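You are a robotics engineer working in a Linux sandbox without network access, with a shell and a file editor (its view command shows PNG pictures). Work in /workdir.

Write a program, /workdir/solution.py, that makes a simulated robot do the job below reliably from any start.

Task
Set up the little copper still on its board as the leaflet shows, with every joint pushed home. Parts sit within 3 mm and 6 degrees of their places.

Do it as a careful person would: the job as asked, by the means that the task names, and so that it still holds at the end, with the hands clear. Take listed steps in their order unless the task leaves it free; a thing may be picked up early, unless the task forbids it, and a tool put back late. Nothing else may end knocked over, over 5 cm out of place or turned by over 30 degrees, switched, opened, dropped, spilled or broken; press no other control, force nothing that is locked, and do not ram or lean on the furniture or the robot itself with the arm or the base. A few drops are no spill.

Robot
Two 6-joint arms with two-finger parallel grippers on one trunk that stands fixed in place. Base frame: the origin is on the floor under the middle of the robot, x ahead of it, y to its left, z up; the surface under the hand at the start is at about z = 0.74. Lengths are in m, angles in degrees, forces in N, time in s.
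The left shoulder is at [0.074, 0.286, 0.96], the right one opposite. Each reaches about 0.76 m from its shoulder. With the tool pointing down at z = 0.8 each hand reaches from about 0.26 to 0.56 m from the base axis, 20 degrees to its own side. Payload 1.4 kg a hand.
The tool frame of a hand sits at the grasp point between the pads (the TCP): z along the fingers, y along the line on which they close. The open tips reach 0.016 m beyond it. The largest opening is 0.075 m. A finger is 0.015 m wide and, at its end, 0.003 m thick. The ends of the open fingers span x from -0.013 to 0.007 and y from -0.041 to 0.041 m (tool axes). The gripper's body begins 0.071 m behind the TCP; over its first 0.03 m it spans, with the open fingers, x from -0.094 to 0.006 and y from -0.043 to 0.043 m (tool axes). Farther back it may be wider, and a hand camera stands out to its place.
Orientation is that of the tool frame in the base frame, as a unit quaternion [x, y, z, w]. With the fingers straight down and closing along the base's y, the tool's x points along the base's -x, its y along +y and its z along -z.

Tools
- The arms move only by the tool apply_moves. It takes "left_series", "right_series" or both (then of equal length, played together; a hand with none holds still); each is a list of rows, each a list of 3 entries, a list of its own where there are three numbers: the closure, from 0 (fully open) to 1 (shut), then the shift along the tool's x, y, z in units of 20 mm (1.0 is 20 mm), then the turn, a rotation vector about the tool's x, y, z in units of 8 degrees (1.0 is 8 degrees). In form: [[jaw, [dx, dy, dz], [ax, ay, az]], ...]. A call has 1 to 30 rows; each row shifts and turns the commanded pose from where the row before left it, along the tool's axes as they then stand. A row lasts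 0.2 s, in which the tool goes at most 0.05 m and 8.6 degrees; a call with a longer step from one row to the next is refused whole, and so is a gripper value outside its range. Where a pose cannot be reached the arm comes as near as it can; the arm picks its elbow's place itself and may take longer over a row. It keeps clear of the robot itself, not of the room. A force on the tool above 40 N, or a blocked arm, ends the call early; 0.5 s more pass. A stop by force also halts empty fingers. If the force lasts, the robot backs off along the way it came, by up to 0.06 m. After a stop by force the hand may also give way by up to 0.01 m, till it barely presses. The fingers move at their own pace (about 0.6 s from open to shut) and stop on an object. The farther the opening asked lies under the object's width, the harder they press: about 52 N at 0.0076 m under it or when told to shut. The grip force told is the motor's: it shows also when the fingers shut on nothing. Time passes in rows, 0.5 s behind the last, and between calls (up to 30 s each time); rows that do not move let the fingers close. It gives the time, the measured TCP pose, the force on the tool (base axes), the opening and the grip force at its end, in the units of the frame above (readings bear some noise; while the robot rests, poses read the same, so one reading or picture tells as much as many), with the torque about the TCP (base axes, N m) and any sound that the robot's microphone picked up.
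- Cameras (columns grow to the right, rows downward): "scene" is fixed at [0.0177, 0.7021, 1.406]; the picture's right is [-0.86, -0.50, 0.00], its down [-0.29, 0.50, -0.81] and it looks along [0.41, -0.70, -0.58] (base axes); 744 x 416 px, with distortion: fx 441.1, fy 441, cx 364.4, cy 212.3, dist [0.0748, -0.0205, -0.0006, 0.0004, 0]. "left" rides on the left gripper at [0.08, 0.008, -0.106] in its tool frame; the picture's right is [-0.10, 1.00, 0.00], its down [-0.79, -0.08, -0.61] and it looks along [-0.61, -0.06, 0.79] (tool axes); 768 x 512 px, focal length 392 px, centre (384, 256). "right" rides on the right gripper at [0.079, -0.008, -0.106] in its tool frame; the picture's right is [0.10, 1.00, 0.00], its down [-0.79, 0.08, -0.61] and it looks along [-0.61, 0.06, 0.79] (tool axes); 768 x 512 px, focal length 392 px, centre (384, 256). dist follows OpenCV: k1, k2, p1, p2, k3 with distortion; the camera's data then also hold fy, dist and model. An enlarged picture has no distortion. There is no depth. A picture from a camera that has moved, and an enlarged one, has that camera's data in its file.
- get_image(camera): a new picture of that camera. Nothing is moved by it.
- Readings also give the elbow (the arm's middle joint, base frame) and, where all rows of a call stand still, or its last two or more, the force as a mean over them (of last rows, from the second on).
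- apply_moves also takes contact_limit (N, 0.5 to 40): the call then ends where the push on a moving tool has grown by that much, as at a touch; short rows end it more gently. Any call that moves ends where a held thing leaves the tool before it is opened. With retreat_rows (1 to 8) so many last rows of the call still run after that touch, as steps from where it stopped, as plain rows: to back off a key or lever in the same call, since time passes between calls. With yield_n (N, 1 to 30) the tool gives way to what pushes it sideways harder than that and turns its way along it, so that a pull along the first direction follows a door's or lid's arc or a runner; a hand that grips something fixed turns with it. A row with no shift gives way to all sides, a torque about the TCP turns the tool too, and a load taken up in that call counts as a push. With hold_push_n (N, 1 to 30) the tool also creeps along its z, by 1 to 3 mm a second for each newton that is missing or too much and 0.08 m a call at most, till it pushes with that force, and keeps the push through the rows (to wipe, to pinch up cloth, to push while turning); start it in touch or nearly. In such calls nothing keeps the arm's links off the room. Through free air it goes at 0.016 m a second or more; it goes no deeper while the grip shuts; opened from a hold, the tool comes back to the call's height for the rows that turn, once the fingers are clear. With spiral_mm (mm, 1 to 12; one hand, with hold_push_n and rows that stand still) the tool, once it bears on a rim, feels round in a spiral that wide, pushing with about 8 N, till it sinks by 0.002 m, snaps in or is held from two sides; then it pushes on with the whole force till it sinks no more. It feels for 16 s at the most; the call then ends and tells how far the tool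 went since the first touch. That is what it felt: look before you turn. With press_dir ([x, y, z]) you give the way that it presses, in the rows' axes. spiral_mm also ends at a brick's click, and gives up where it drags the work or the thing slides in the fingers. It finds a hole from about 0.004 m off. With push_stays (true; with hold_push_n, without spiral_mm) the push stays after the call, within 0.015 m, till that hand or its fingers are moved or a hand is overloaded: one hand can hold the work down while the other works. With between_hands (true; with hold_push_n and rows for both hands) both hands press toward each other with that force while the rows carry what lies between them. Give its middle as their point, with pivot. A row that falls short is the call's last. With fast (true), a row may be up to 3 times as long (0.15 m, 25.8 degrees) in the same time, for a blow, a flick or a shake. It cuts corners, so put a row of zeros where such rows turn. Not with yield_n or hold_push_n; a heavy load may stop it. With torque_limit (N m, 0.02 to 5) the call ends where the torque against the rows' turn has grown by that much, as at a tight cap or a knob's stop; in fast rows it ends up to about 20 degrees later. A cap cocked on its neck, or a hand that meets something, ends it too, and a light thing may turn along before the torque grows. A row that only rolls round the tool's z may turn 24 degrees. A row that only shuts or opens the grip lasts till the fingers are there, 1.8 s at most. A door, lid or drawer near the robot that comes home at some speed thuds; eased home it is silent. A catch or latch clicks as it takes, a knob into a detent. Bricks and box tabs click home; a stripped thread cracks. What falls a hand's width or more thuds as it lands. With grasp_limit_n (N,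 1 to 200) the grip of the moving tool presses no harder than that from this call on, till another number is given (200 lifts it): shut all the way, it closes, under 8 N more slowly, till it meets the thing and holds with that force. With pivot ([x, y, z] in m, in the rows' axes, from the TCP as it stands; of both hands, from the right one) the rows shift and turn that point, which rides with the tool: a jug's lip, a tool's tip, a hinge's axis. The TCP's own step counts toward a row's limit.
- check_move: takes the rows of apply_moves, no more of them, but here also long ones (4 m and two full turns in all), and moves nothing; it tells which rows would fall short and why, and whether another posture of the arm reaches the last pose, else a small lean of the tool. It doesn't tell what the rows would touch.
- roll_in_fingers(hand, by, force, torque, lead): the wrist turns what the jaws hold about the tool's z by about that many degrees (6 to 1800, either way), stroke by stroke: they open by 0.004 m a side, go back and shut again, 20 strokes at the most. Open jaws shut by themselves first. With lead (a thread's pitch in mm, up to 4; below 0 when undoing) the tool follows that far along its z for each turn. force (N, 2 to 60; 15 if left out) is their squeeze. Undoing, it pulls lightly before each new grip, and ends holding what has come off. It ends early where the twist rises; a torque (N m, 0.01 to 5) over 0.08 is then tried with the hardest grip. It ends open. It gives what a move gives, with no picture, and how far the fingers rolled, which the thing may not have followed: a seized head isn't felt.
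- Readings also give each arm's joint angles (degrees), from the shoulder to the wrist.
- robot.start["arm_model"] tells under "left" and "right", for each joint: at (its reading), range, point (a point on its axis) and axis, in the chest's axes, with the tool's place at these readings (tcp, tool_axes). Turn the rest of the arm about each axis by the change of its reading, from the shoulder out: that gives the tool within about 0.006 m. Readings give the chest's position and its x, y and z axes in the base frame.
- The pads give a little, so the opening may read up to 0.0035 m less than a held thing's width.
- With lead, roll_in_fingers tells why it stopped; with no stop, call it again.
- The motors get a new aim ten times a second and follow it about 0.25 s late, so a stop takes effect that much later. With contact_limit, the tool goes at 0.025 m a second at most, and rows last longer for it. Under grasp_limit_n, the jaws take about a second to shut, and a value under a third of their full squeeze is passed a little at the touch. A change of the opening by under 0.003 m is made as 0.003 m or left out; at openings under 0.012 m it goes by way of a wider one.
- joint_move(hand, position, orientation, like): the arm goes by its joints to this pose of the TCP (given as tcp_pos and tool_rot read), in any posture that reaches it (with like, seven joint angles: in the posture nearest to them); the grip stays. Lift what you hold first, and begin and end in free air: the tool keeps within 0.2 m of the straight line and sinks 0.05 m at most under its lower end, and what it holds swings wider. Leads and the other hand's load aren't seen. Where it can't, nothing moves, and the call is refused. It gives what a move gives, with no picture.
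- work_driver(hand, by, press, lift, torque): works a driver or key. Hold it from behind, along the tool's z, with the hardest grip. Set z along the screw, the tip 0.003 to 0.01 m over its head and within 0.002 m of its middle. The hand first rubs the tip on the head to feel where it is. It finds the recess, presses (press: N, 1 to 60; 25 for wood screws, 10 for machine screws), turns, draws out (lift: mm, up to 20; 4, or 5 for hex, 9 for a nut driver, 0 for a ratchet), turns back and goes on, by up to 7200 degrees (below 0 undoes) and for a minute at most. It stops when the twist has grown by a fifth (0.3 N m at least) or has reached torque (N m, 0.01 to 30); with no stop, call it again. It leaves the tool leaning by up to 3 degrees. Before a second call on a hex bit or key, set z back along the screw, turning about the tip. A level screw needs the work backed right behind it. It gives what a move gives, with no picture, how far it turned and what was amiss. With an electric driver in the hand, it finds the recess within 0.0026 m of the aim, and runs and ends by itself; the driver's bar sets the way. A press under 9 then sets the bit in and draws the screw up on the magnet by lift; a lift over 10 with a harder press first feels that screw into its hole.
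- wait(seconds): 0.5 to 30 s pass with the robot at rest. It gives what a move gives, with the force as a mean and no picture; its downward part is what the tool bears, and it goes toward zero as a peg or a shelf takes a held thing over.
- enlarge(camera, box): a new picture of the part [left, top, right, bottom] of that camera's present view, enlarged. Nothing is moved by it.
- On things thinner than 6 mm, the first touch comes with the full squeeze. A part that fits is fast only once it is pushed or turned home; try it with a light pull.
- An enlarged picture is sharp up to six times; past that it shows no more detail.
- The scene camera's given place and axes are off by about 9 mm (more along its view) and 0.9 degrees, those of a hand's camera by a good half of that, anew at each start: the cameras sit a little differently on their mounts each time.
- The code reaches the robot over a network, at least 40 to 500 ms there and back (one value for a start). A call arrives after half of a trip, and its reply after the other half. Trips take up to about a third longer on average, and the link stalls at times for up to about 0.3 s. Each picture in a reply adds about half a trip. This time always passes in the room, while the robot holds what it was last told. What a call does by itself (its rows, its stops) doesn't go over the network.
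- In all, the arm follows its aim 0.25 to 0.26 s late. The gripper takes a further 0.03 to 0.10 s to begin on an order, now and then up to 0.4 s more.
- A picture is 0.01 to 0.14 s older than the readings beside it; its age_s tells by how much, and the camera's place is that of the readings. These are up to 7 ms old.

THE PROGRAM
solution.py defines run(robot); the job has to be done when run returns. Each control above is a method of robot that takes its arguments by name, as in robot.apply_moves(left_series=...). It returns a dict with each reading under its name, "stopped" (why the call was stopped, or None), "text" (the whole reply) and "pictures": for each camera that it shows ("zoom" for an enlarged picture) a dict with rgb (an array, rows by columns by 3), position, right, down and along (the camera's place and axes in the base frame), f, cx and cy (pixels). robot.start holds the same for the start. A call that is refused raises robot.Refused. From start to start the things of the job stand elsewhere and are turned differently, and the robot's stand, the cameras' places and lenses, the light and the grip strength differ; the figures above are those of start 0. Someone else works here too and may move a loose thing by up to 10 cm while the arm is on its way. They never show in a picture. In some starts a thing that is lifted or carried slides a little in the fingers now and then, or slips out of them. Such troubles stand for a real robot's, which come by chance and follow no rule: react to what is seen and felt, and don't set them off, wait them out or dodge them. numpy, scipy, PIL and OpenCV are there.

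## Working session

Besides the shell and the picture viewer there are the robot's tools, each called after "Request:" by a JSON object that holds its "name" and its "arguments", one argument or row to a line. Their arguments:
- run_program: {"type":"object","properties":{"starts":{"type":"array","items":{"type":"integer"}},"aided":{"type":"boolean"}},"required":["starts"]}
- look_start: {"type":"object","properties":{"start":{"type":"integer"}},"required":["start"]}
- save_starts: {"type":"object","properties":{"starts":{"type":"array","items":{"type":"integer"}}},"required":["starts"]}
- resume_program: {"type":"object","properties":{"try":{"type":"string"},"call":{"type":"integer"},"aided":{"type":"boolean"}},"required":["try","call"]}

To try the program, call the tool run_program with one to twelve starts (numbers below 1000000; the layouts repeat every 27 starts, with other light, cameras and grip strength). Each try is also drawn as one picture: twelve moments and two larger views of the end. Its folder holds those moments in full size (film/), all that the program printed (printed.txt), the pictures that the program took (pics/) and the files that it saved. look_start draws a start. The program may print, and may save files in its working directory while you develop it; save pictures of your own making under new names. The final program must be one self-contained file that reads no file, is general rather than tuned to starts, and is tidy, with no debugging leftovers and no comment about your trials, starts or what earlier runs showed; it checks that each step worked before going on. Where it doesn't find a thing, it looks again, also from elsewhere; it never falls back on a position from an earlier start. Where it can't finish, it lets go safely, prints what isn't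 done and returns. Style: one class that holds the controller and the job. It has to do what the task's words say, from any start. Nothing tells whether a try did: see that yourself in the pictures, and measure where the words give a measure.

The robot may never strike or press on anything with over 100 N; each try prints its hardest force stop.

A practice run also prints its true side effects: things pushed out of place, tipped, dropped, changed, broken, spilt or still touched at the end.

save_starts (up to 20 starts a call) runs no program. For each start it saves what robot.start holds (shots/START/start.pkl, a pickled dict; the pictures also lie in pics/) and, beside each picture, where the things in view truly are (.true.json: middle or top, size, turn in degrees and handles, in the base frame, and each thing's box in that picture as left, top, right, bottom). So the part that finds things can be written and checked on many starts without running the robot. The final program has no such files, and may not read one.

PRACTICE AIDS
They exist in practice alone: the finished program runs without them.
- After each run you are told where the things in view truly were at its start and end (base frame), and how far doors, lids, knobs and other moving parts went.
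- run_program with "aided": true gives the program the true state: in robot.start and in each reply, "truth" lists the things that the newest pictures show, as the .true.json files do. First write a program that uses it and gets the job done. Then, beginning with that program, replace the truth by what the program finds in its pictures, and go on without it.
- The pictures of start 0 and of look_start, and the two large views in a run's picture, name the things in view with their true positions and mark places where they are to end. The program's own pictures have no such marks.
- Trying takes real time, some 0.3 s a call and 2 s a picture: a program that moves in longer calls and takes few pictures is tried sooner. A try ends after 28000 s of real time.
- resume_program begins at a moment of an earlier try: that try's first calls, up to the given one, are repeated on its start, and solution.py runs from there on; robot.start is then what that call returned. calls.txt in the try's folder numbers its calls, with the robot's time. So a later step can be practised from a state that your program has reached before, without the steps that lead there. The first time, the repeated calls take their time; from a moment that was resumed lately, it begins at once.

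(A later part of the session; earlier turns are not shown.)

```bash
cd /workdir; cat src/83_plan.py src/86_job.py
```

```text
    # ------------------------------------------------------------ choosing grasps

    def place(self, name, frame, grasps, lift=LIFT * UP, opening=open_width, rough=False):
        """A pose of a part, with a cost for each hand, twin and grasp; nearness to things is added when it matters."""
        frames = frame @ twins(name, 12 if rough else 36)
        tools = frames[:, None] @ np.array([grasp.frame for grasp in grasps])
        costs = np.full((2,) + tools.shape[:2], np.inf, np.float32)
        tip = np.array([open_width(grasp.width) / 2 for grasp in grasps]) * abs(tools[..., 2, 1]) - 0.016 * tools[..., 2, 2]
        likely = (tools[..., 2, 2] < 0.6) & (tools[..., 2, 3] - tip > TABLE_Z)
        likely[likely] = gap_to_table(placed_balls(tools[likely], HAND_BALLS[[0, 3, 12, 15, -2, -1]])) > 0
        tools = tools[likely]
        for cost, arm in zip(costs, self.arms.values()):
            if len(tools):
                posture = backward(arm.hand, tools) if rough else order_for(arm, tools)[1:]
                tried = [2 * np.exp(-np.square((tools - tool) * (2, 2, 2, 20)).sum((1, 2))) for tool in arm.failures]
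                roll = abs(posture[0][:, 5] - arm.q[5]) * bool(arm.holds)
                cost[likely] = strain(*posture) + 2 * tools[:, 2, 1] ** 2 + 0.1 * roll + sum(tried)
        return Rec(name=name, frames=frames, costs=costs, least=costs.min(1), checked=np.isinf(costs), lift=lift,
                   opening=opening, fee=FEES["upright" if is_level(frame) else "lying"])

    def nearness(self, arm, tools, opening, obstacles):
        """A cost for the nearness to things and limits on a way of the tool."""
        _, q, room = order_for(arm, tools)
        if room.min() < 0 or (gap := self.gaps(arm, q, tools, opening, obstacles).min()) < -0.5 * MM:
            return np.inf
        return np.interp(gap / MM, (-0.5, 1.1, 1.2, 4, 9), (8, 3, 0.6, 0.25, 0)) + 0.25 * strain(q, room).max()

    def way_in(self, arm, tool, opening, obstacles):
        """Where the open fingers best come from to a grasp, from above or from behind: its cost and direction."""
        above = unit(UP - tool[2, 1] * tool[:3, 1] - 0.15 * tool[:3, 2])
        best = (np.inf, -tool[:3, 2])
        for fee, direction in ((0.0, above), (0.3, unit(above - tool[:3, 2])), (0.4, -tool[:3, 2])):
            if fee < best[0]:
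                tools = shifted(tool, np.outer((0, 0.008, 0.02, APPROACH), direction))
                best = min(best, (fee + self.nearness(arm, tools, opening, obstacles), direction), key=lambda way: way[0])
        return best

    def check_grasp(self, place, hand, grasps, number):
        """Adds the cost of nearness for a grasp's best twin at a place. Gives whether that was still to do."""
        index = (hand, place.costs[hand, :, number].argmin(), number)
        if place.checked[index]:
            return False
        arm, grasp, frame = list(self.arms.values())[hand], grasps[number], place.frames[index[1]]
        tool, obstacles = frame @ grasp.frame, self.obstacles([place.name])
        cost = self.nearness(arm, shifted(tool, np.outer((0, 0.5, 1), place.lift)), grasp.width, obstacles)
        if np.isfinite(cost):
            cost += self.way_in(arm, tool, place.opening(grasp.width), obstacles + [(place.name, frame)])[0]
        place.costs[hand, ~place.checked[hand, :, number], number] += 0.1 * min(cost, 2)
        place.costs[index] += cost
        place.checked[index], place.least[hand, number] = True, place.costs[hand, :, number].min()
        return True

    def seat_of(self, name):
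        """The pose that a part has to end in."""
        if name == "neck":
            ends = [apply(self.things[n].pose, np.array([[0, 0, z * MM]]))[0] for n, z in (("dome", 49), ("worm", 70))]
            along = ends[1] - ends[0]
            return pose(rot(2, np.arctan2(along[1], along[0])), np.r_[np.mean(ends, 0)[:2], ends[0][2] - 21 * MM])
        return self.things[PARTS[name].base].pose @ PARTS[name].seat

    def lift_for(self, name):
        """The step by which a part gets free: up out of its base, up from the table, or out from under the platform."""
        thing = self.things[name]
        if thing.parent is not None:
            return PARTS[name].over * UP
        covered = gap_to_things(points_of(name, shifted(thing.pose, 1.5 * LIFT * UP)), self.bulk[:1]) < MM
        return LIFT * (0.4 * UP + X if covered else UP)

    def free_spots(self, name):
        """Places on the table, handy for the arms, where a part may be put down for a new grasp."""
        spots = np.array([(x, y, TABLE_Z) for x in np.arange(0.3, 0.6, 0.02) for y in np.arange(-0.5, 0.51, 0.02)])
        balls = np.c_[spots + 0.015 * UP, np.full(len(spots), shape_of(name).radius + 0.005)]
        gap = gap_to_things(balls[:, None], self.obstacles([name]))
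        chosen = []
        for wish in [(x, y) for x in (0.34, 0.48) for y in (-0.35, -0.15, 0.0, 0.15, 0.35)]:
            cost = np.where(gap > 0.005, norm(spots[:, :2] - wish) - 3 * gap, np.inf)
            if cost.min() < 0.1 and all(norm(spots[cost.argmin()] - spot) > 0.05 for spot in chosen):
                chosen.append(spots[cost.argmin()])
        return chosen

    def stops_for(self, name, grasps):
        """The places in which a part may be laid on the table to be taken anew."""
        return [self.place(name, standing(*spot[:2], yaw) @ rest, grasps, rough=True)
                for spot in self.free_spots(name) for rest in resting_poses(name)
                for yaw in np.arange(0, 1 if is_level(rest) and name not in SYMMETRY else 360, 45) * DEG]

    def route(self, start, seat, stops, grasps, own, limit):
        """The cheapest route and its cost; what it rests on is checked, unless that cost is over the limit."""
        for _ in range(4000):
            cost, legs = cheapest_route(start, seat, stops, own)
            if cost > limit or not any([self.check_grasp(place, hand, grasps, number)
                                        for hand, number, *places in legs for place in places]):
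                return cost, legs
        return np.inf, []

    def meeting_cost(self, name, frame, arms, tools, grasps):
        """A cost for the nearness of two hands that are on one part in the air, to each other and to all else."""
        obstacles, widths = self.obstacles([name]), [open_width(grasp.width) for grasp in grasps]
        balls = [arm_balls(arm.hand, backward(arm.hand, tool)[0], tool, width, 3) for arm, tool, width in zip(arms, tools, widths)]
        apart = gap_between(*balls)
        balls = np.vstack(balls + [points_of(name, frame)])
        if apart < 0.012 or min(gap_to_things(balls, obstacles), gap_to_table(balls)) < 0.025:
            return np.inf
        return np.interp(apart, (0.012, 0.035), (1.5, 0)) + sum(
            self.way_in(arms[k], tools[k], widths[k], obstacles + [(name, frame)] + hand_pieces(tools[1 - k], widths[1 - k]))[0]
            for k in (0, 1))

    def pairs_apart(self, name, grasps, ends, own):
        """Random pairs of grasps, cheap at the two ends, that leave room for two hands; and the second's twins."""
        odds = [np.exp(-0.7 * np.float64(own + place.least[hand])) for place, hand in ends]
        if not all(map(np.sum, odds)):
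            return [], []
        numbers = np.array([self.random.choice(len(grasps), 6000, p=chance / chance.sum()) for chance in odds]).T
        holds, turns = np.array([grasp.frame for grasp in grasps])[numbers], self.random.choice(twins(name, 12), len(numbers))
        balls = np.vstack([HAND_BALLS, hand_balls(0.03)[len(HAND_BALLS)::24]])
        apart = gap_between(placed_balls(holds[:, 0], balls), placed_balls(turns @ holds[:, 1], balls)) > 0.018
        return numbers[apart], turns[apart]

    def hand_over(self, hand, start, seat, grasps, own, best):
        """The cheapest of the best plan so far and of many random ways to pass the part to the other hand in the air."""
        name, count, uniform = start.name, 30000, self.random.uniform
        arms, ends = list(self.arms.values())[::1 - 2 * hand], [(start, hand), (seat, 1 - hand)]
        numbers, turns = self.pairs_apart(name, grasps, ends, own)
        if not len(numbers):
            return best
        chosen = self.random.integers(len(numbers), size=count)
        numbers, turns = numbers[chosen], turns[chosen]
        holds = np.array([grasp.frame for grasp in grasps])[numbers]
        axes = tool_axes(SIDE[arms[0].hand] * uniform(-1.9, 0.3, count), uniform(0, 1.8, count), uniform(-2, 2, count))
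        frames = pose(axes, uniform((0.28, -0.2, 0.82), (0.52, 0.2, 1.0), (count, 3))) @ inverse(holds[:, 0])
        tools = np.stack([frames @ holds[:, 0], frames @ turns @ holds[:, 1]], 1)
        in_air = FEES["hand-over"] + 5 * (tools[:, 0, 2, 3] - 0.82) + sum(
            0.5 * strain(*backward(arm.hand, tools[:, k])) for k, arm in enumerate(arms))

        def total(k):
            return in_air[k] + sum(own[n] + place.least[side, n] for (place, side), n in zip(ends, numbers[k].T))

        for k in np.argsort(total(np.arange(count)))[:1500]:
            if total(k) < best.cost:
                in_air[k] += self.meeting_cost(name, frames[k], arms, tools[k], [grasps[n] for n in numbers[k]])
            while total(k) < best.cost:
                if not any([self.check_grasp(place, side, grasps, n) for (place, side), n in zip(ends, numbers[k])]):
                    onward = Rec(arm=arms[1], grasp=grasps[numbers[k, 1]], twin=turns[k])
                    best = Rec(cost=total(k), hand=hand, number=numbers[k, 0], goal=frames[k], to="hand", onward=onward)
        return best

    def first_place(self, name):
        """A part's grasps, their own costs and its present place; if it is held, only the grasp it has will do there."""
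        thing, grasps, arm = self.things[name], grasps_of(name), self.holder()
        if arm:
            grasps = grasps + [altered(arm.grasp, frame=inverse(thing.mean))]
        start = self.place(name, thing.pose, grasps, self.lift_for(name))
        if arm:
            start.checked[:], start.least[:], start.least[list(SIDE).index(arm.hand), -1] = True, np.inf, 0.0
        return grasps, np.array([grasp.cost for grasp in grasps], np.float32), start

    def plan(self, name, aside=False):
        """Chooses hand and grasp for a part, and where it goes: to its seat, or to the table or the other hand first.

        A part that is to be set aside goes to the table. Gives None if there is no way.
        """
        (grasps, own, start), best = self.first_place(name), Rec(cost=np.inf, hand=None)

        def better(end, stops, limit):
            cost, legs = self.route(start, end, stops, grasps, own, limit)
            if cost >= limit:
                return best
            hand, number, _, put = legs[0]
            return Rec(cost=cost + aside * end.fee, hand=hand, number=number, to="table" if aside or put is not end else "seat",
                       goal=put.frames[put.costs[hand, :, number].argmin()])

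        if aside:
            for stop in self.stops_for(name, grasps):
                best = better(stop, [], best.cost - stop.fee)
        else:
            seat = self.place(name, self.seat_of(name), grasps, PARTS[name].over * UP, release_width)
            best = better(seat, [], GOOD_ENOUGH)
            if best.hand is None:
                for hand in (0, 1):
                    best = self.hand_over(hand, start, seat, grasps, own, best)
                best = better(seat, self.stops_for(name, grasps), best.cost)
        if best.hand is None:
            return None
        best.arm, best.grasp = list(self.arms.values())[best.hand], grasps[best.number]
        best.twin = inverse(self.things[name].pose) @ start.frames[start.costs[best.hand, :, best.number].argmin()]
        dbg_plan(self, name, best)  #DBG
        return best

    def grasp_cost(self, name):
        """The cost of the cheapest grasp of a part where it lies."""
        grasps, own, start = self.first_place(name)
        while True:
            costs = own + start.least
            hand, number = np.unravel_index(costs.argmin(), costs.shape)
            if not self.check_grasp(start, hand, grasps, number):
                return costs.min()

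    def barred_parts(self):
        """The parts that can be grasped now, but hardly once the parts before them are in their places."""
        things, later = self.things, {}
        self.things = dict(things)
        for name in PARTS:
            if name in self.known() and name != "neck":
                later[name] = self.grasp_cost(name)
            self.things[name] = body(self.seat_of(name))
        self.things = things
        log("later", {n: round(float(c), 1) for n, c in later.items()})  #DBG
        return [name for name, cost in later.items() if cost > GOOD_ENOUGH and cost > self.grasp_cost(name) + GOOD_ENOUGH]

    # ------------------------------------------------------------ the job

    def next_part(self):
        return next((name for name in PARTS if name not in self.seated), None)

    def trace(self, name):
        """Looks once for a thing that is not needed now, since it may lie in the way; if it does not show, it is forgotten."""
        self.attempt(self.refind, name)
        if name in self.lost:
            self.lost.remove(name)
            del self.things[name]

    def advance(self, name):
        """Takes the next step with a part: finds it, or takes it to its place or to a stop on the way there."""
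        if "board" not in self.known():
            return self.refind("board")
        if not self.holder():
            if name not in self.known():
                return self.refind(name)
            if self.lost:
                return self.trace(min(self.lost))
            plan = self.plan(name, aside=name in self.barred)
            if plan is None:
                self.lose(name)
                raise Trouble(f"no grasp takes the {name} to its place")
            self.pick(name, plan)
        arm = self.holder()
        plan = self.plan(name) if arm.holds == name and name not in self.barred else None
        if plan is None:
            self.barred = [other for other in self.barred if other != name]
            return self.set_aside(arm)
        self.attempt(self.park, self.other(arm))
        if plan.to == "seat":
            return self.seat(arm, name, plan.goal)
        return self.pass_on(arm, plan) if plan.to == "hand" else self.put_down(arm, plan.goal)

    def attempt(self, step, *arguments):
        """Runs a step. Gives what went wrong, or None."""
        try:
            step(*arguments)
        except (Trouble, self.robot.Refused) as trouble:
            log("TROUBLE", step.__name__, trouble)  #DBG
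            return str(trouble)
        return None

    def recover(self, again):
        """Gets the hands clear after a trouble; if it is the same trouble again, the empty ones go out of the way."""
        self.call("wait", seconds=1)
        for arm in sorted(self.arms.values(), key=lambda arm: bool(arm.holds)):
            self.attempt(self.draw_back, arm)
            if again and not arm.holds:
                self.attempt(self.park, arm)

    def assemble(self):
        """Keeps at the first part that is not home till all are; the barred ones are brought near beforehand."""
        steps, troubles = [], [None]
        while name := next(iter(self.barred), self.next_part()):
            if name not in steps:
                dbg_save(self, name)  #DBG
                for arm in self.arms.values():
                    arm.failures.clear()
            steps.append(name)
            if steps.count(name) > TRIES or troubles.count(NOT_SEEN.format(name)) > 1:
                raise Trouble(troubles[-1] or f"the {name} could not be taken in a way that fits its place")
            if trouble := self.attempt(self.advance, name):
                self.recover(trouble == troubles[-1])
                troubles.append(trouble)

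    def inspect(self):
        """Looks at the whole still from both sides, and makes sure that the parts which show are still home."""
        points = np.vstack([apply(self.things[name].pose, shape_of(name).coarse) for name in PARTS])
        for arm in self.arms.values():
            self.open_to(arm, 0.0, grasp_limit_n=10)
            tool = self.vantage(arm, points.mean(0), (10, 35), (0.3, 0.45), lambda view: sum(
                self.shown_share(view, name, self.things[name].pose) for name in PARTS), 10)
            if tool is not None:
                self.attempt(self.travel, arm, tool)
        support = self.look(list(self.arms.values()), points)[1]
        for name in PARTS:
            length, share = backing(support, name)
            if length > 600 and share < 0.3:
                self.seated.remove(name)

    def build(self):
        if dbg_resume(self): return self.assemble(), self.inspect()  #DBG
        self.find_things(self.survey())
        for name in [*PARTS, *FIXTURES]:
            if name not in self.known():
                self.trace(name)
        self.barred = self.barred_parts()
        self.assemble()
        self.inspect()

    def work(self):
        trouble = self.attempt(self.build)
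        if self.holder():
            self.set_aside(self.holder())
        if arm := self.holder():
            self.attempt(self.lower, arm, standing(0, 0))
            self.attempt(self.open_and_leave, arm)
        for arm in self.arms.values():
            self.attempt(self.park, arm)
        missing = [name for name in PARTS if name not in self.seated]
        if missing:
            print(f"Not done: {', '.join(missing)} not in place" + (f" ({trouble})." if trouble else "."))
        else:
            print("The still is set up." + (f" The last look failed: {trouble}." if trouble else ""))


def run(robot):
    return dbg_run(StillBuilder(robot))  #DBG
    StillBuilder(robot).work()
```

```bash
cd /workdir; cat src/84_handle.py src/95_debug.py
```

```text
    # ------------------------------------------------------------ taking and putting

    def shed(self, arm):
        """Lets go, as low as the hand can get, of a part that the shutting fingers have caught as it slipped."""
        tools = shifted(arm.tool.pose, np.outer(np.arange(0, -0.25, -0.005), UP))
        _, q, room = order_for(arm, tools)
        free = np.cumprod((room > 0) & (self.gaps(arm, q, tools, arm.width, self.around(arm)) > 5 * MM))
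        self.slide(arm, tools[max(free.sum() - 1, 0)], 0.004, touch=6)
        self.open_to(arm, open_width(arm.width))

    def draw_back(self, arm):
        """Draws a hand out from among the things: straight up with a part, else the freest way."""
        arm.command, arm.bears = arm.reading, False
        if arm.jaw == 1 and arm.width > SHUT and not arm.holds:
            self.shed(arm)
        tool = arm.tool.pose
        direction = UP if arm.holds else self.way_in(arm, tool, arm.width, self.around(arm))[1]
        lengths = np.arange(0, PARTS[arm.holds].over + 0.011 if arm.holds else APPROACH + 0.011, 0.005)
        tools = shifted(tool, np.outer(lengths, direction))
        gaps = self.gaps(arm, order_for(arm, tools)[1], tools, arm.width, self.around(arm), self.load_of(arm))
        if (best := np.minimum(gaps, 0.022).argmax()) > 0:
            self.slide(arm, tools[best], 0.008)

    def rise(self, arm):
        """Lifts a hand straight up, as far as it is free to go, out of the spaces in which things may lie unseen."""
        heights, load = np.arange(0, 0.2, 0.01), self.load_of(arm)
        tools = shifted(arm.tool.pose, np.outer(heights, UP))
        _, q, room = order_for(arm, tools)
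        gaps, risks = (self.gaps(arm, q, tools, arm.width, things, load) for things in (self.obstacles(), self.hazards()))
        gaps = np.minimum(gaps, self.gaps_to_other(arm, q, tools))
        free = np.cumprod((heights == 0) | ((room > 2 * DEG) & (gaps > min(gaps[0], 0.01) - MM))) > 0
        if (best := np.where(free, np.minimum(risks + 0.01 * heights, 0.01), -1).argmax()) > 0:
            self.slide(arm, tools[best])

    def sight_part(self, arm, name):
        """Looks at a part that is about to be taken, and makes sure that it is still there."""
        thing = self.things[name]
        if thing.parent is None:
            thing.prior = table_doubt(thing.mean, 3 * MM, 3 * DEG)
        length, share = backing(self.look([arm])[1], name)
        if name in self.lost or (length > 100 and share < (0.4 if thing.parent is None else 0.25)):
            self.lose(name)
            raise Trouble(f"the {name} is not where it was")
        return thing.pose

    def take(self, name, plan):
        """Brings the open fingers round a part, by sight, and shuts them."""
        arm, thing, grasp = plan.arm, self.things[name], plan.grasp
        thing.pose, thing.mean = thing.pose @ plan.twin, thing.mean @ plan.twin
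        tool = thing.pose @ grasp.frame
        direction = self.way_in(arm, tool, open_width(grasp.width), self.around(arm))[1]
        self.open_to(arm, open_width(grasp.width))
        with self.trying(arm, name, tool):
            self.travel(arm, shifted(tool, APPROACH * direction))
            near = shifted(self.sight_part(arm, name) @ grasp.frame, 0.018 * direction)
            self.slide(arm, near, touch=12)
            self.settle(arm, near, 1.0 * MM)
            tool = self.sight_part(arm, name) @ grasp.frame
            for _ in range(3):
                self.slide(arm, tool, 0.005, touch=8)
                if norm(difference(tool, arm.tool.pose)[:3]) < 3 * MM:
                    break
            else:
                raise Trouble(f"the fingers met something on their way to the {name}")
            self.settle(arm, tool, 0.8 * MM)
            self.grip(arm, name, grasp)

    def pick(self, name, plan):
        """Takes a part and lifts it. If it then hangs by the very tips, it is put down to be taken anew."""
        arm, thing, lift = plan.arm, self.things[name], self.lift_for(name)
        self.park(self.other(arm))
        self.worker = arm
        self.take(name, plan)
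        self.slide(arm, shifted(arm.tool.pose, lift), 0.008)
        self.look([arm])
        meant, middle = (apply(frame, plan.grasp.middle[None])[0] for frame in (inverse(plan.grasp.frame), self.things[name].mean))
        log("on the pads", meant * 1000, "->", middle * 1000)  #DBG
        insecure = norm(middle - meant) > 3 * MM and (middle[2] > 13.5 * MM or middle[0] > 3.5 * MM)
        if insecure and thing.parent is None and self.retaken.count(name) < 2:
            self.retaken.append(name)
            if plan.cost < GOOD_ENOUGH:
                self.put_down(arm, thing.pose)
            else:
                self.set_aside(arm)
            raise Trouble(f"the {name} has slid in the fingers")

    def pass_on(self, arm, plan):
        """Holds a part out in the air for the other hand to take it, and lets go of it."""
        name, held, taker = arm.holds, self.things[arm.holds], self.other(arm)
        self.travel(arm, self.tool_at(arm, plan.goal))
        self.look([arm])
        arm.holds, self.things[name] = None, body(held.pose, spread(6 * MM, 3 * DEG), body(np.eye(4)))
        try:
            self.take(name, plan.onward)
        finally:
            if not taker.holds:
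                arm.holds, self.things[name] = name, held
                self.lost.discard(name)
        self.worker = taker
        self.open_and_leave(arm)
        self.look([taker])

    @contextmanager
    def trying(self, arm, name, tool):
        """Notes the tool's pose as one to avoid if the step fails while the part is still at hand."""
        try:
            yield
        except Trouble:
            if name not in self.lost:
                arm.failures.append(tool)
            raise

    def grip(self, arm, name, grasp):
        """Shuts the fingers on a part, which from then on rides with the tool."""
        self.open_to(arm, 0.0, grasp_limit_n=grasp.force)
        self.call("wait", seconds=0.5)
        log("gripped", name, "width %.1f of %.1f" % (arm.width * 1000, grasp.width * 1000), difference(arm.tool.pose, self.things[name].pose @ grasp.frame) * 1000)  #DBG
        if not max(grasp.width - 4.5 * MM, 0.3 * grasp.width) < arm.width < grasp.width + 4 * MM:
            self.open_to(arm, open_width(grasp.width))
            raise Trouble(f"the fingers did not close on the {name} as they should")
        held = self.things[name] = body(self.things[name].pose, GRIP_DOUBT, arm.tool)
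        held.mean[1, 3] -= apply(held.mean, grasp.middle[None])[0, 1]
        arm.holds, arm.grasp, arm.held_width, arm.spell = name, grasp, arm.width, arm.spell + 1

    def tool_at(self, arm, goal, height=0.0):
        """The tool's pose that has the held part at a height over the goal."""
        return shifted(goal, height * UP) @ inverse(self.things[arm.holds].mean)

    def height_over(self, arm, goal):
        return self.things[arm.holds].pose[2, 3] - goal[2, 3]

    def lower(self, arm, goal):
        """Lowers the held part straight down to the goal's height, or till it bears on something."""
        for _ in range(3):
            drop = self.height_over(arm, goal) + 2 * MM
            if drop < 3.5 * MM or not self.slide(arm, shifted(arm.tool.pose, -drop * UP), 0.003, touch=8):
                break

    def press(self, arm):
        """Pushes the held part down, in steps that take back what the soft arm yields sideways, and eases off again."""
        rest = arm.reading
        for _ in range(3):
            deeper = nudged(arm.command, difference(rest, arm.reading) * (1, 1, 0, 1, 1, 1) - np.r_[1.5 * MM * UP, 0, 0, 0])
            self.play(arm, np.array([arm.command, deeper, deeper]))
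        log("pressed", arm.force, difference(arm.reading, rest) * np.repeat((1000, 1 / DEG), 3))  #DBG
        for _ in range(2):
            self.play(arm, np.array([arm.command, arm.reading, arm.reading]))

    def open_and_leave(self, arm):
        arm.holds, arm.bears, arm.spell = None, False, arm.spell + 1
        self.open_to(arm, release_width(arm.grasp.width))
        direction = self.way_in(arm, arm.tool.pose, arm.width, self.around(arm))[1]
        self.slide(arm, shifted(arm.tool.pose, APPROACH * direction), 0.008)

    def let_go(self, arm, thing):
        """Draws the hand away from the part that it holds, which is now thing."""
        self.things[arm.holds] = thing
        self.open_and_leave(arm)

    def put_down(self, arm, goal):
        """Sets the held part on the table."""
        name = arm.holds
        with self.trying(arm, name, self.tool_at(arm, goal)):
            self.travel(arm, self.tool_at(arm, goal, LIFT))
            self.look([arm])
            self.travel(arm, self.tool_at(arm, goal, LIFT))
        self.lower(arm, goal)
        self.let_go(arm, on_table(grounded(name, goal), 4 * MM, 4 * DEG))
        self.look([arm])

    def set_aside(self, arm):
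        """Puts a held part on the table: so that it rests there if that can be done, else leaning as it does now."""
        name, thing = arm.holds, self.things[arm.holds]
        goals = np.array([grounded(name, shifted(frame, spot - middle_of(name, frame))) for spot in self.free_spots(name)
                          for frame in pose(rot(2, np.arange(0, 360, 30) * DEG)) @ thing.pose])
        _, q, room = order_for(arm, goals @ inverse(thing.mean))
        handiest = np.argsort(strain(q, room) + 0.3 * norm(q - arm.q))[:24:3]
        self.attempt(self.park, self.other(arm))
        for goal in ([plan.goal] if (plan := self.plan(name, aside=True)) else []) + list(goals[handiest]):
            if arm.holds:
                self.attempt(self.put_down, arm, goal)

    # ------------------------------------------------------------ seating

    def aligned(self, name, goal):
        """Of the poses that seat a part, the one nearest to goal."""
        seat = self.seat_of(name)
        if name in SYMMETRY:
            return min(seat @ twins(name, 1), key=lambda frame: norm(difference(frame, goal)[3:]))
        return pose(swing(goal[:3, 2], seat[:3, 2]) @ goal[:3, :3], seat[:3, 3])

    def centred(self, name, seat):
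        """A seat, shifted within its play toward the part's place over the board, so that the stack does not creep sideways."""
        back = (apply(self.things["board"].pose, place_on_board(name)[None])[0] - seat[:3, 3]) * (1, 1, 0)
        return shifted(seat, back * SOCKET_PLAY / max(norm(back), SOCKET_PLAY))

    def watch(self, arm, name, goal):
        """Brings the other hand's camera to where it sees the held part and its seat.

        Gives the arms to look with and the points to look at.
        """
        watcher, spec, thing = self.other(arm), PARTS[name], self.things[name]
        points = shape_of(name).coarse
        feet = [apply(goal, points[(points[:, 2] < z + spec.entry + 0.004) & (x * points[:, 0] >= 0)]) for x, z in
                ([(1, 0.0), (-1, 0.021)] if name == "neck" else [(0, 0.0)])]
        if name == "worm":
            feet = [foot + 0.06 * UP for foot in feet]
        zone = np.vstack(feet)
        holder = unit((zone.mean(0) - (arm.tool.pose @ arm.mount)[:3, 3]))

        def worth(view):
            across = norm(np.cross(holder, unit(zone.mean(0) - lens_of(view)[:3, 3])))
            shares = [self.shown_share(view, base, self.things[base].pose, zone) for base in bases_of(name)]
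            return 1.5 * across + 3 * self.shown_share(view, name, thing.pose) + 3 * min(shares)

        self.open_to(watcher, 0.0, grasp_limit_n=10)
        tool = self.vantage(watcher, zone.mean(0) + 0.015 * UP, (15, 42), (0.24, 0.42), worth)
        if tool is not None:
            self.travel(watcher, tool)
        return Rec(arms=[arm] if tool is None else [watcher, arm], zone=zone, grip=thing.mean)

    def look_closely(self, name, watch):
        return self.look(watch.arms, np.vstack([watch.zone, apply(self.things[name].pose, shape_of(name).coarse)]))

    def look_at_work(self, name, watch):
        """Looks closely at a part and its seat, and makes sure that what it goes on is still there. Gives the views."""
        views, support = self.look_closely(name, watch)
        for base in bases_of(name):
            length, share = backing(support, base)
            if base in PARTS and length > 300 and share < 0.4:
                self.confirm(base, views)
            if base not in self.seated + ["board"] or "board" in self.lost:
                raise Trouble(f"the {base} is not where it was")
        return views

    def confirm(self, name, views):
        """Measures anew how a part sits on its base. If it does not show there, it counts as lost."""
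        find = self.on_seat(name, views)
        self.lose(name)
        if find.support > 0.3:
            self.note(find)

    def line_up(self, arm, name, goal, height, watch):
        """Holds the part straight over its seat at a height, by sight. Gives the seat as last seen."""
        for _ in range(4):
            self.settle(arm, self.tool_at(arm, goal, height))
            self.look_at_work(name, watch)
            goal = self.centred(name, self.aligned(name, goal))
            miss = difference(shifted(goal, height * UP), self.things[name].pose)
            log("line up", name, "h %.0f" % (height * 1000), "miss", miss[:3] * 1000, miss[3:] / DEG)  #DBG
            slid = difference(inverse(self.things[name].mean), inverse(watch.grip))
            if norm(slid[:3]) > 5 * MM or norm(slid[3:]) > 8 * DEG:
                tools = np.array([self.tool_at(arm, goal, share * height) for share in (0, 0.5, 1)])
                if self.nearness(arm, tools, arm.width, self.around(arm)) > GOOD_ENOUGH:
                    raise Trouble(f"the {name} has slid in the fingers")
            if norm(miss[:2]) < 1.5 * MM and abs(miss[2]) < 3 * MM and norm(miss[3:]) < 2 * DEG:
                break
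        self.settle(arm, self.tool_at(arm, goal, height), 0.4 * MM)
        return goal

    def push_home(self, arm, name, goal, watch):
        """Lowers and presses the part into its seat, and takes the side load off. Gives how far it is then seen to be off."""
        self.lower(arm, goal)
        log("touch", dbg_height(self, name, goal), arm.force)  #DBG
        arm.bears = True
        self.press(arm)
        self.settle(arm, shifted(arm.tool.pose, difference(goal, self.things[name].pose)[:3] * (1, 1, 0)), 0.6 * MM)
        self.things[name].prior = GRIP_DOUBT / 4
        self.look_closely(name, watch)
        log("seen", dbg_height(self, name, goal))  #DBG
        off, arm.bears = difference(self.things[name].pose, self.aligned(name, goal)), False
        self.predict(arm)
        return off

    def seat(self, arm, name, goal):
        """Puts the held part in its place and pushes it home."""
        spec = PARTS[name]
        with self.trying(arm, name, self.tool_at(arm, goal)):
            self.travel(arm, self.tool_at(arm, goal, spec.over))
            watch = self.watch(arm, name, goal)
            goal = self.line_up(arm, name, goal, spec.over, watch)
            for allowed in (3 * MM, 3 * MM, spec.entry):
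                low = self.tool_at(arm, goal, spec.entry + 4 * MM)
                self.slide(arm, low, 0.005, touch=10 if low[2, 3] < arm.tool.pose[2, 3] else None)
                goal = self.line_up(arm, name, goal, spec.entry + 4 * MM, watch)
                off = self.push_home(arm, name, goal, watch)
                if off[2] < allowed and norm(off[:2]) < 4 * MM and norm(off[3:]) < 6 * DEG:
                    break
            else:
                raise Trouble(f"the {name} does not go into its place")
            self.let_go(arm, body(self.aligned(name, goal), SEAT_DOUBT, self.things[spec.base]))
            self.confirm(name, self.look_at_work(name, watch))
            log("released", dbg_height(self, name, goal), dbg_truth(self, name))  #DBG
            if name not in self.seated:
                raise Trouble(f"the {name} does not sit as it should")

    def on_seat(self, name, views):
        """The best find of a part on its seat or a little over it."""
        near = self.things[name].pose if name in self.things and self.things[name].pose[2, 2] > 0.9 else np.eye(4)
        seat, heights = self.aligned(name, near), np.arange(0, PARTS[name].entry + 4 * MM, 3.5 * MM)
        finds = [try_place(views, name, shifted(seat, height * UP), self.known([name]), SEAT_DOUBT) for height in heights]
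        find = max(finds, key=lambda find: find.support - 5 * abs(find.pose[2, 3] - seat[2, 3]))
        log("on seat", name, "len %.0f" % find.length, " ".join("%.2f@%.1f" % (f.support, (f.pose[2, 3] - seat[2, 3]) * 1000) for f in finds), difference(find.pose, seat) * np.repeat((1000, 1 / DEG), 3))  #DBG
        return find
#DBG<
import os, pickle, time, traceback
np.set_printoptions(precision=2, suppress=True, linewidth=200)
NAMES = {'still board': 'board', 'spirit burner': 'burner', 'iron furnace': 'furnace', 'copper boiler': 'boiler', 'herb sieve': 'sieve', 'copper dome': 'dome', 'tasting cup': 'cup', 'tub stand': 'stand', 'cooling tub': 'tub', 'copper worm': 'worm', 'swan neck': 'neck', 'thermometer': 'thermometer', 'pipe holder': 'pipe holder', 'thermometer holder': 'block', 'leaflet': 'leaflet'}
D = Rec(calls=0, truth={}, t=0, looks=0, tape=[], quiet=False, draw=True, t0=time.time(), pics=0, push=[])


def log(*a):
    line = "[%d %.0fs] " % (D.calls, D.t) + " ".join(str(np.array(x)) if isinstance(x, (list, tuple)) and x and isinstance(x[0], float) else str(x) for x in a)
    if D.quiet:
        print(line)
    else:
        open("log.txt", "a").write(line + "\n")


def dbg_call(B, control, arguments, reply):
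    D.calls += 1
    D.t = reply.get("t", D.t)
    for t in reply.get("truth") or []:
        if t["centre"][1] > -0.8 or t["name"] != "leaflet":
            D.truth[NAMES.get(t["name"], t["name"])] = dict(t, call=D.calls)
    if not D.quiet:
        D.tape.append((control, {k: v for k, v in arguments.items() if "series" not in k},
                       {**{k: v for k, v in reply.items() if k != "pictures"},
                        "pictures": {c: {k: v for k, v in p.items() if k != "rgb"} for c, p in (reply.get("pictures") or {}).items()}}))
    extra = [l for l in reply["text"].splitlines() if not l.startswith(("t:", "left_", "right_", "chest", "truth", "picture", "left joints", "right joints", "stops so far", "stopped in"))]
    if control in ("apply_moves", "wait") and (reply["stopped"] or extra):
        log("   call", control, {k: v for k, v in arguments.items() if "series" not in k}, "stopped:", (reply["stopped"] or "")[:110], "|", " / ".join(extra)[:400])


def dbg_draw(view, things, scale=1.0):
    im = np.uint8(255 * (view.image[..., ::-1] / np.float32(65280)) ** 0.75)
    im[view.hidden > 0] = im[view.hidden > 0] // 2 + np.uint8([0, 0, 40])
    im = cv2.resize(im, None, fx=scale, fy=scale, interpolation=cv2.INTER_CUBIC)
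    near = {n: b for n, b in things.items() if in_sight(view, n, b.pose)}
    for n, b in near.items():
        e = visible_edges(view, n, b.pose, [(m, c.pose, 2e-4) for m, c in near.items() if m != n])
        if len(e.index):
            for p, r in zip((edges_in_view(view, e, b.pose)[0] + .5) * scale - .5, e.rim):
                cv2.circle(im, tuple(int(v) for v in np.round(p * 16)), 11, (0, 255, 0) if r else (255, 0, 255), -1, cv2.LINE_AA, 4)
    return im


def dbg_tile(ims, cols, out):
    w, h = max(i.shape[1] for i in ims), max(i.shape[0] for i in ims)
    W = np.zeros((h * ((len(ims) + cols - 1) // cols), w * cols, 3), np.uint8)
    for k, i in enumerate(ims):
        W[k // cols * h:k // cols * h + i.shape[0], k % cols * w:k % cols * w + i.shape[1]] = i
    cv2.imwrite(out, W, [cv2.IMWRITE_JPEG_QUALITY, 85])


def dbg_truth(B, name):
    t, b = D.truth.get(name), D.truth.get("board")
    if not t or not b:
        return ""
    rel = rot(2, -b["yaw"] * DEG) @ (np.array(t["centre"]) - b["centre"]) * 1000
    est = ""
    if name in B.things:
        c = apply(inverse(B.things["board"].pose) @ B.things[name].pose, shape_of(name).middle[None])[0] * 1000
        est = " est %s lean %.1f" % (c[:2], lean_of(B.things[name].pose) / DEG)
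    return "TRUE(%d) %s rel %s z %s tilt %s yaw %s%s" % (t["call"], name, rel[:2], (np.array(t["foot_top_z"]) - .74) * 1000, t["tilt"], t["yaw"], est)


def dbg_look(B, arms, views, things, support):
    D.looks += 1
    text = " ".join("%s:%.0f/%.2f" % (n[:4], *backing(support, n)) for n in things if backing(support, n)[0] > 20)
    log("look %d" % D.looks, [a.hand for a in arms], text)
    for a in arms:
        d = difference(a.tool.pose, a.tool.mean)
        log("     ", a.hand, "surprise", d[:3] * 1000, d[3:] / DEG, "F", a.force, "w %.1f" % (a.width * 1000))
        if a.holds:
            th = B.things[a.holds]
            d = difference(inverse(a.tool.pose) @ th.pose, th.mean)
            log("      grip change", d[:3] * 1000, d[3:] / DEG, "sd", np.sqrt(np.diag(th.cov))[:3] * 1000, np.sqrt(np.diag(th.cov))[3:] / DEG, dbg_truth(B, a.holds))
    if D.draw:
        dbg_tile([dbg_draw(v, things) for v in views], 2 if len(views) > 1 else 1, "look%03d.jpg" % D.looks)


def dbg_plan(B, name, best):
    t0, t1 = B.things[name].pose @ best.twin @ best.grasp.frame, best.goal @ best.grasp.frame
    log("plan", name, best.arm.hand, best.to, "cost %.2f" % best.cost, "grasp", best.grasp.middle * 1000, "w %.0f" % (best.grasp.width * 1000), "pad", apply(inverse(best.grasp.frame), best.grasp.middle[None])[0] * 1000,
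        "tilt %.0f" % (np.arccos(-t0[2, 2]) / DEG), "q", backward(best.arm.hand, t0)[0].round(2) / DEG // 1, "->", backward(best.arm.hand, t1)[0] / DEG // 1, "goal", best.goal[:3, 3], "lean %.0f" % (lean_of(best.goal) / DEG))


def dbg_way(B, arm, planner, q):
    if arm.holds:
        h = B.heights(arm, q) * 1000
        log("way", arm.holds, planner.__name__, len(q), "heights", h[np.linspace(0, len(q) - 1, 9).astype(int)].astype(int))


def dbg_examined(B, views, find):
    D.looks += 1
    log("examined", find.name, "%.2f/%.0f" % (find.support, find.length), "picture", D.looks, middle_of(find.name, find.pose) * 1000, "lean %.0f" % (lean_of(find.pose) / DEG), D.truth.get(find.name, {}).get("centre"), D.truth.get(find.name, {}).get("tilt"))
    if D.draw and views:
        dbg_tile([dbg_draw(v, {**B.known(), find.name: body(find.pose)}) for v in views[:6]], 2, "look%03d.jpg" % D.looks)


def dbg_survey(B, views):
    if D.draw:
        dbg_tile([dbg_draw(v, {**B.things, **{n: body(f) for n, f in B.bulk}}, 0.66) for v in views], 4, "survey.jpg")
    log("missing", [n for n in [*PARTS, *FIXTURES] if n not in B.things], "lost", B.lost)


def dbg_height(B, name, goal):
    d = difference(B.things[name].pose, B.aligned(name, goal))
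    return "off %s %s" % (d[:3] * 1000, d[3:] / DEG)


def dbg_save(B, name):
    if not D.quiet:
        log("===== %s (resume at call %d)" % (name, D.calls))
        pickle.dump(({k: v for k, v in vars(B).items() if k != "robot"}, D.truth, D.calls, D.looks), open("state_%s.pkl" % name, "wb"))


def dbg_resume(B):
    if "RESUME" not in globals():
        return False
    import base64, zlib
    state, D.truth, D.calls, D.looks = pickle.loads(zlib.decompress(base64.b64decode(RESUME)))
    vars(B).update(state)
    return True


def dbg_run(B):
    try:
        B.work()
    except Exception:
        log(traceback.format_exc())
        print(traceback.format_exc()[-600:])
    print("; ".join(l.split("] ", 1)[1].strip()[8:90] for l in open("log.txt") if "TROUBLE" in l)[:700])
    log("end; real %.0f s, cpu %.0f s" % (time.time() - D.t0, time.process_time()))
    pickle.dump((D.tape, {k: v for k, v in B.robot.start.items() if k != "pictures"}, {c: {k: v for k, v in p.items() if k != "rgb"} for c, p in B.robot.start["pictures"].items()}), open("tape.pkl", "wb"))
#DBG>
```

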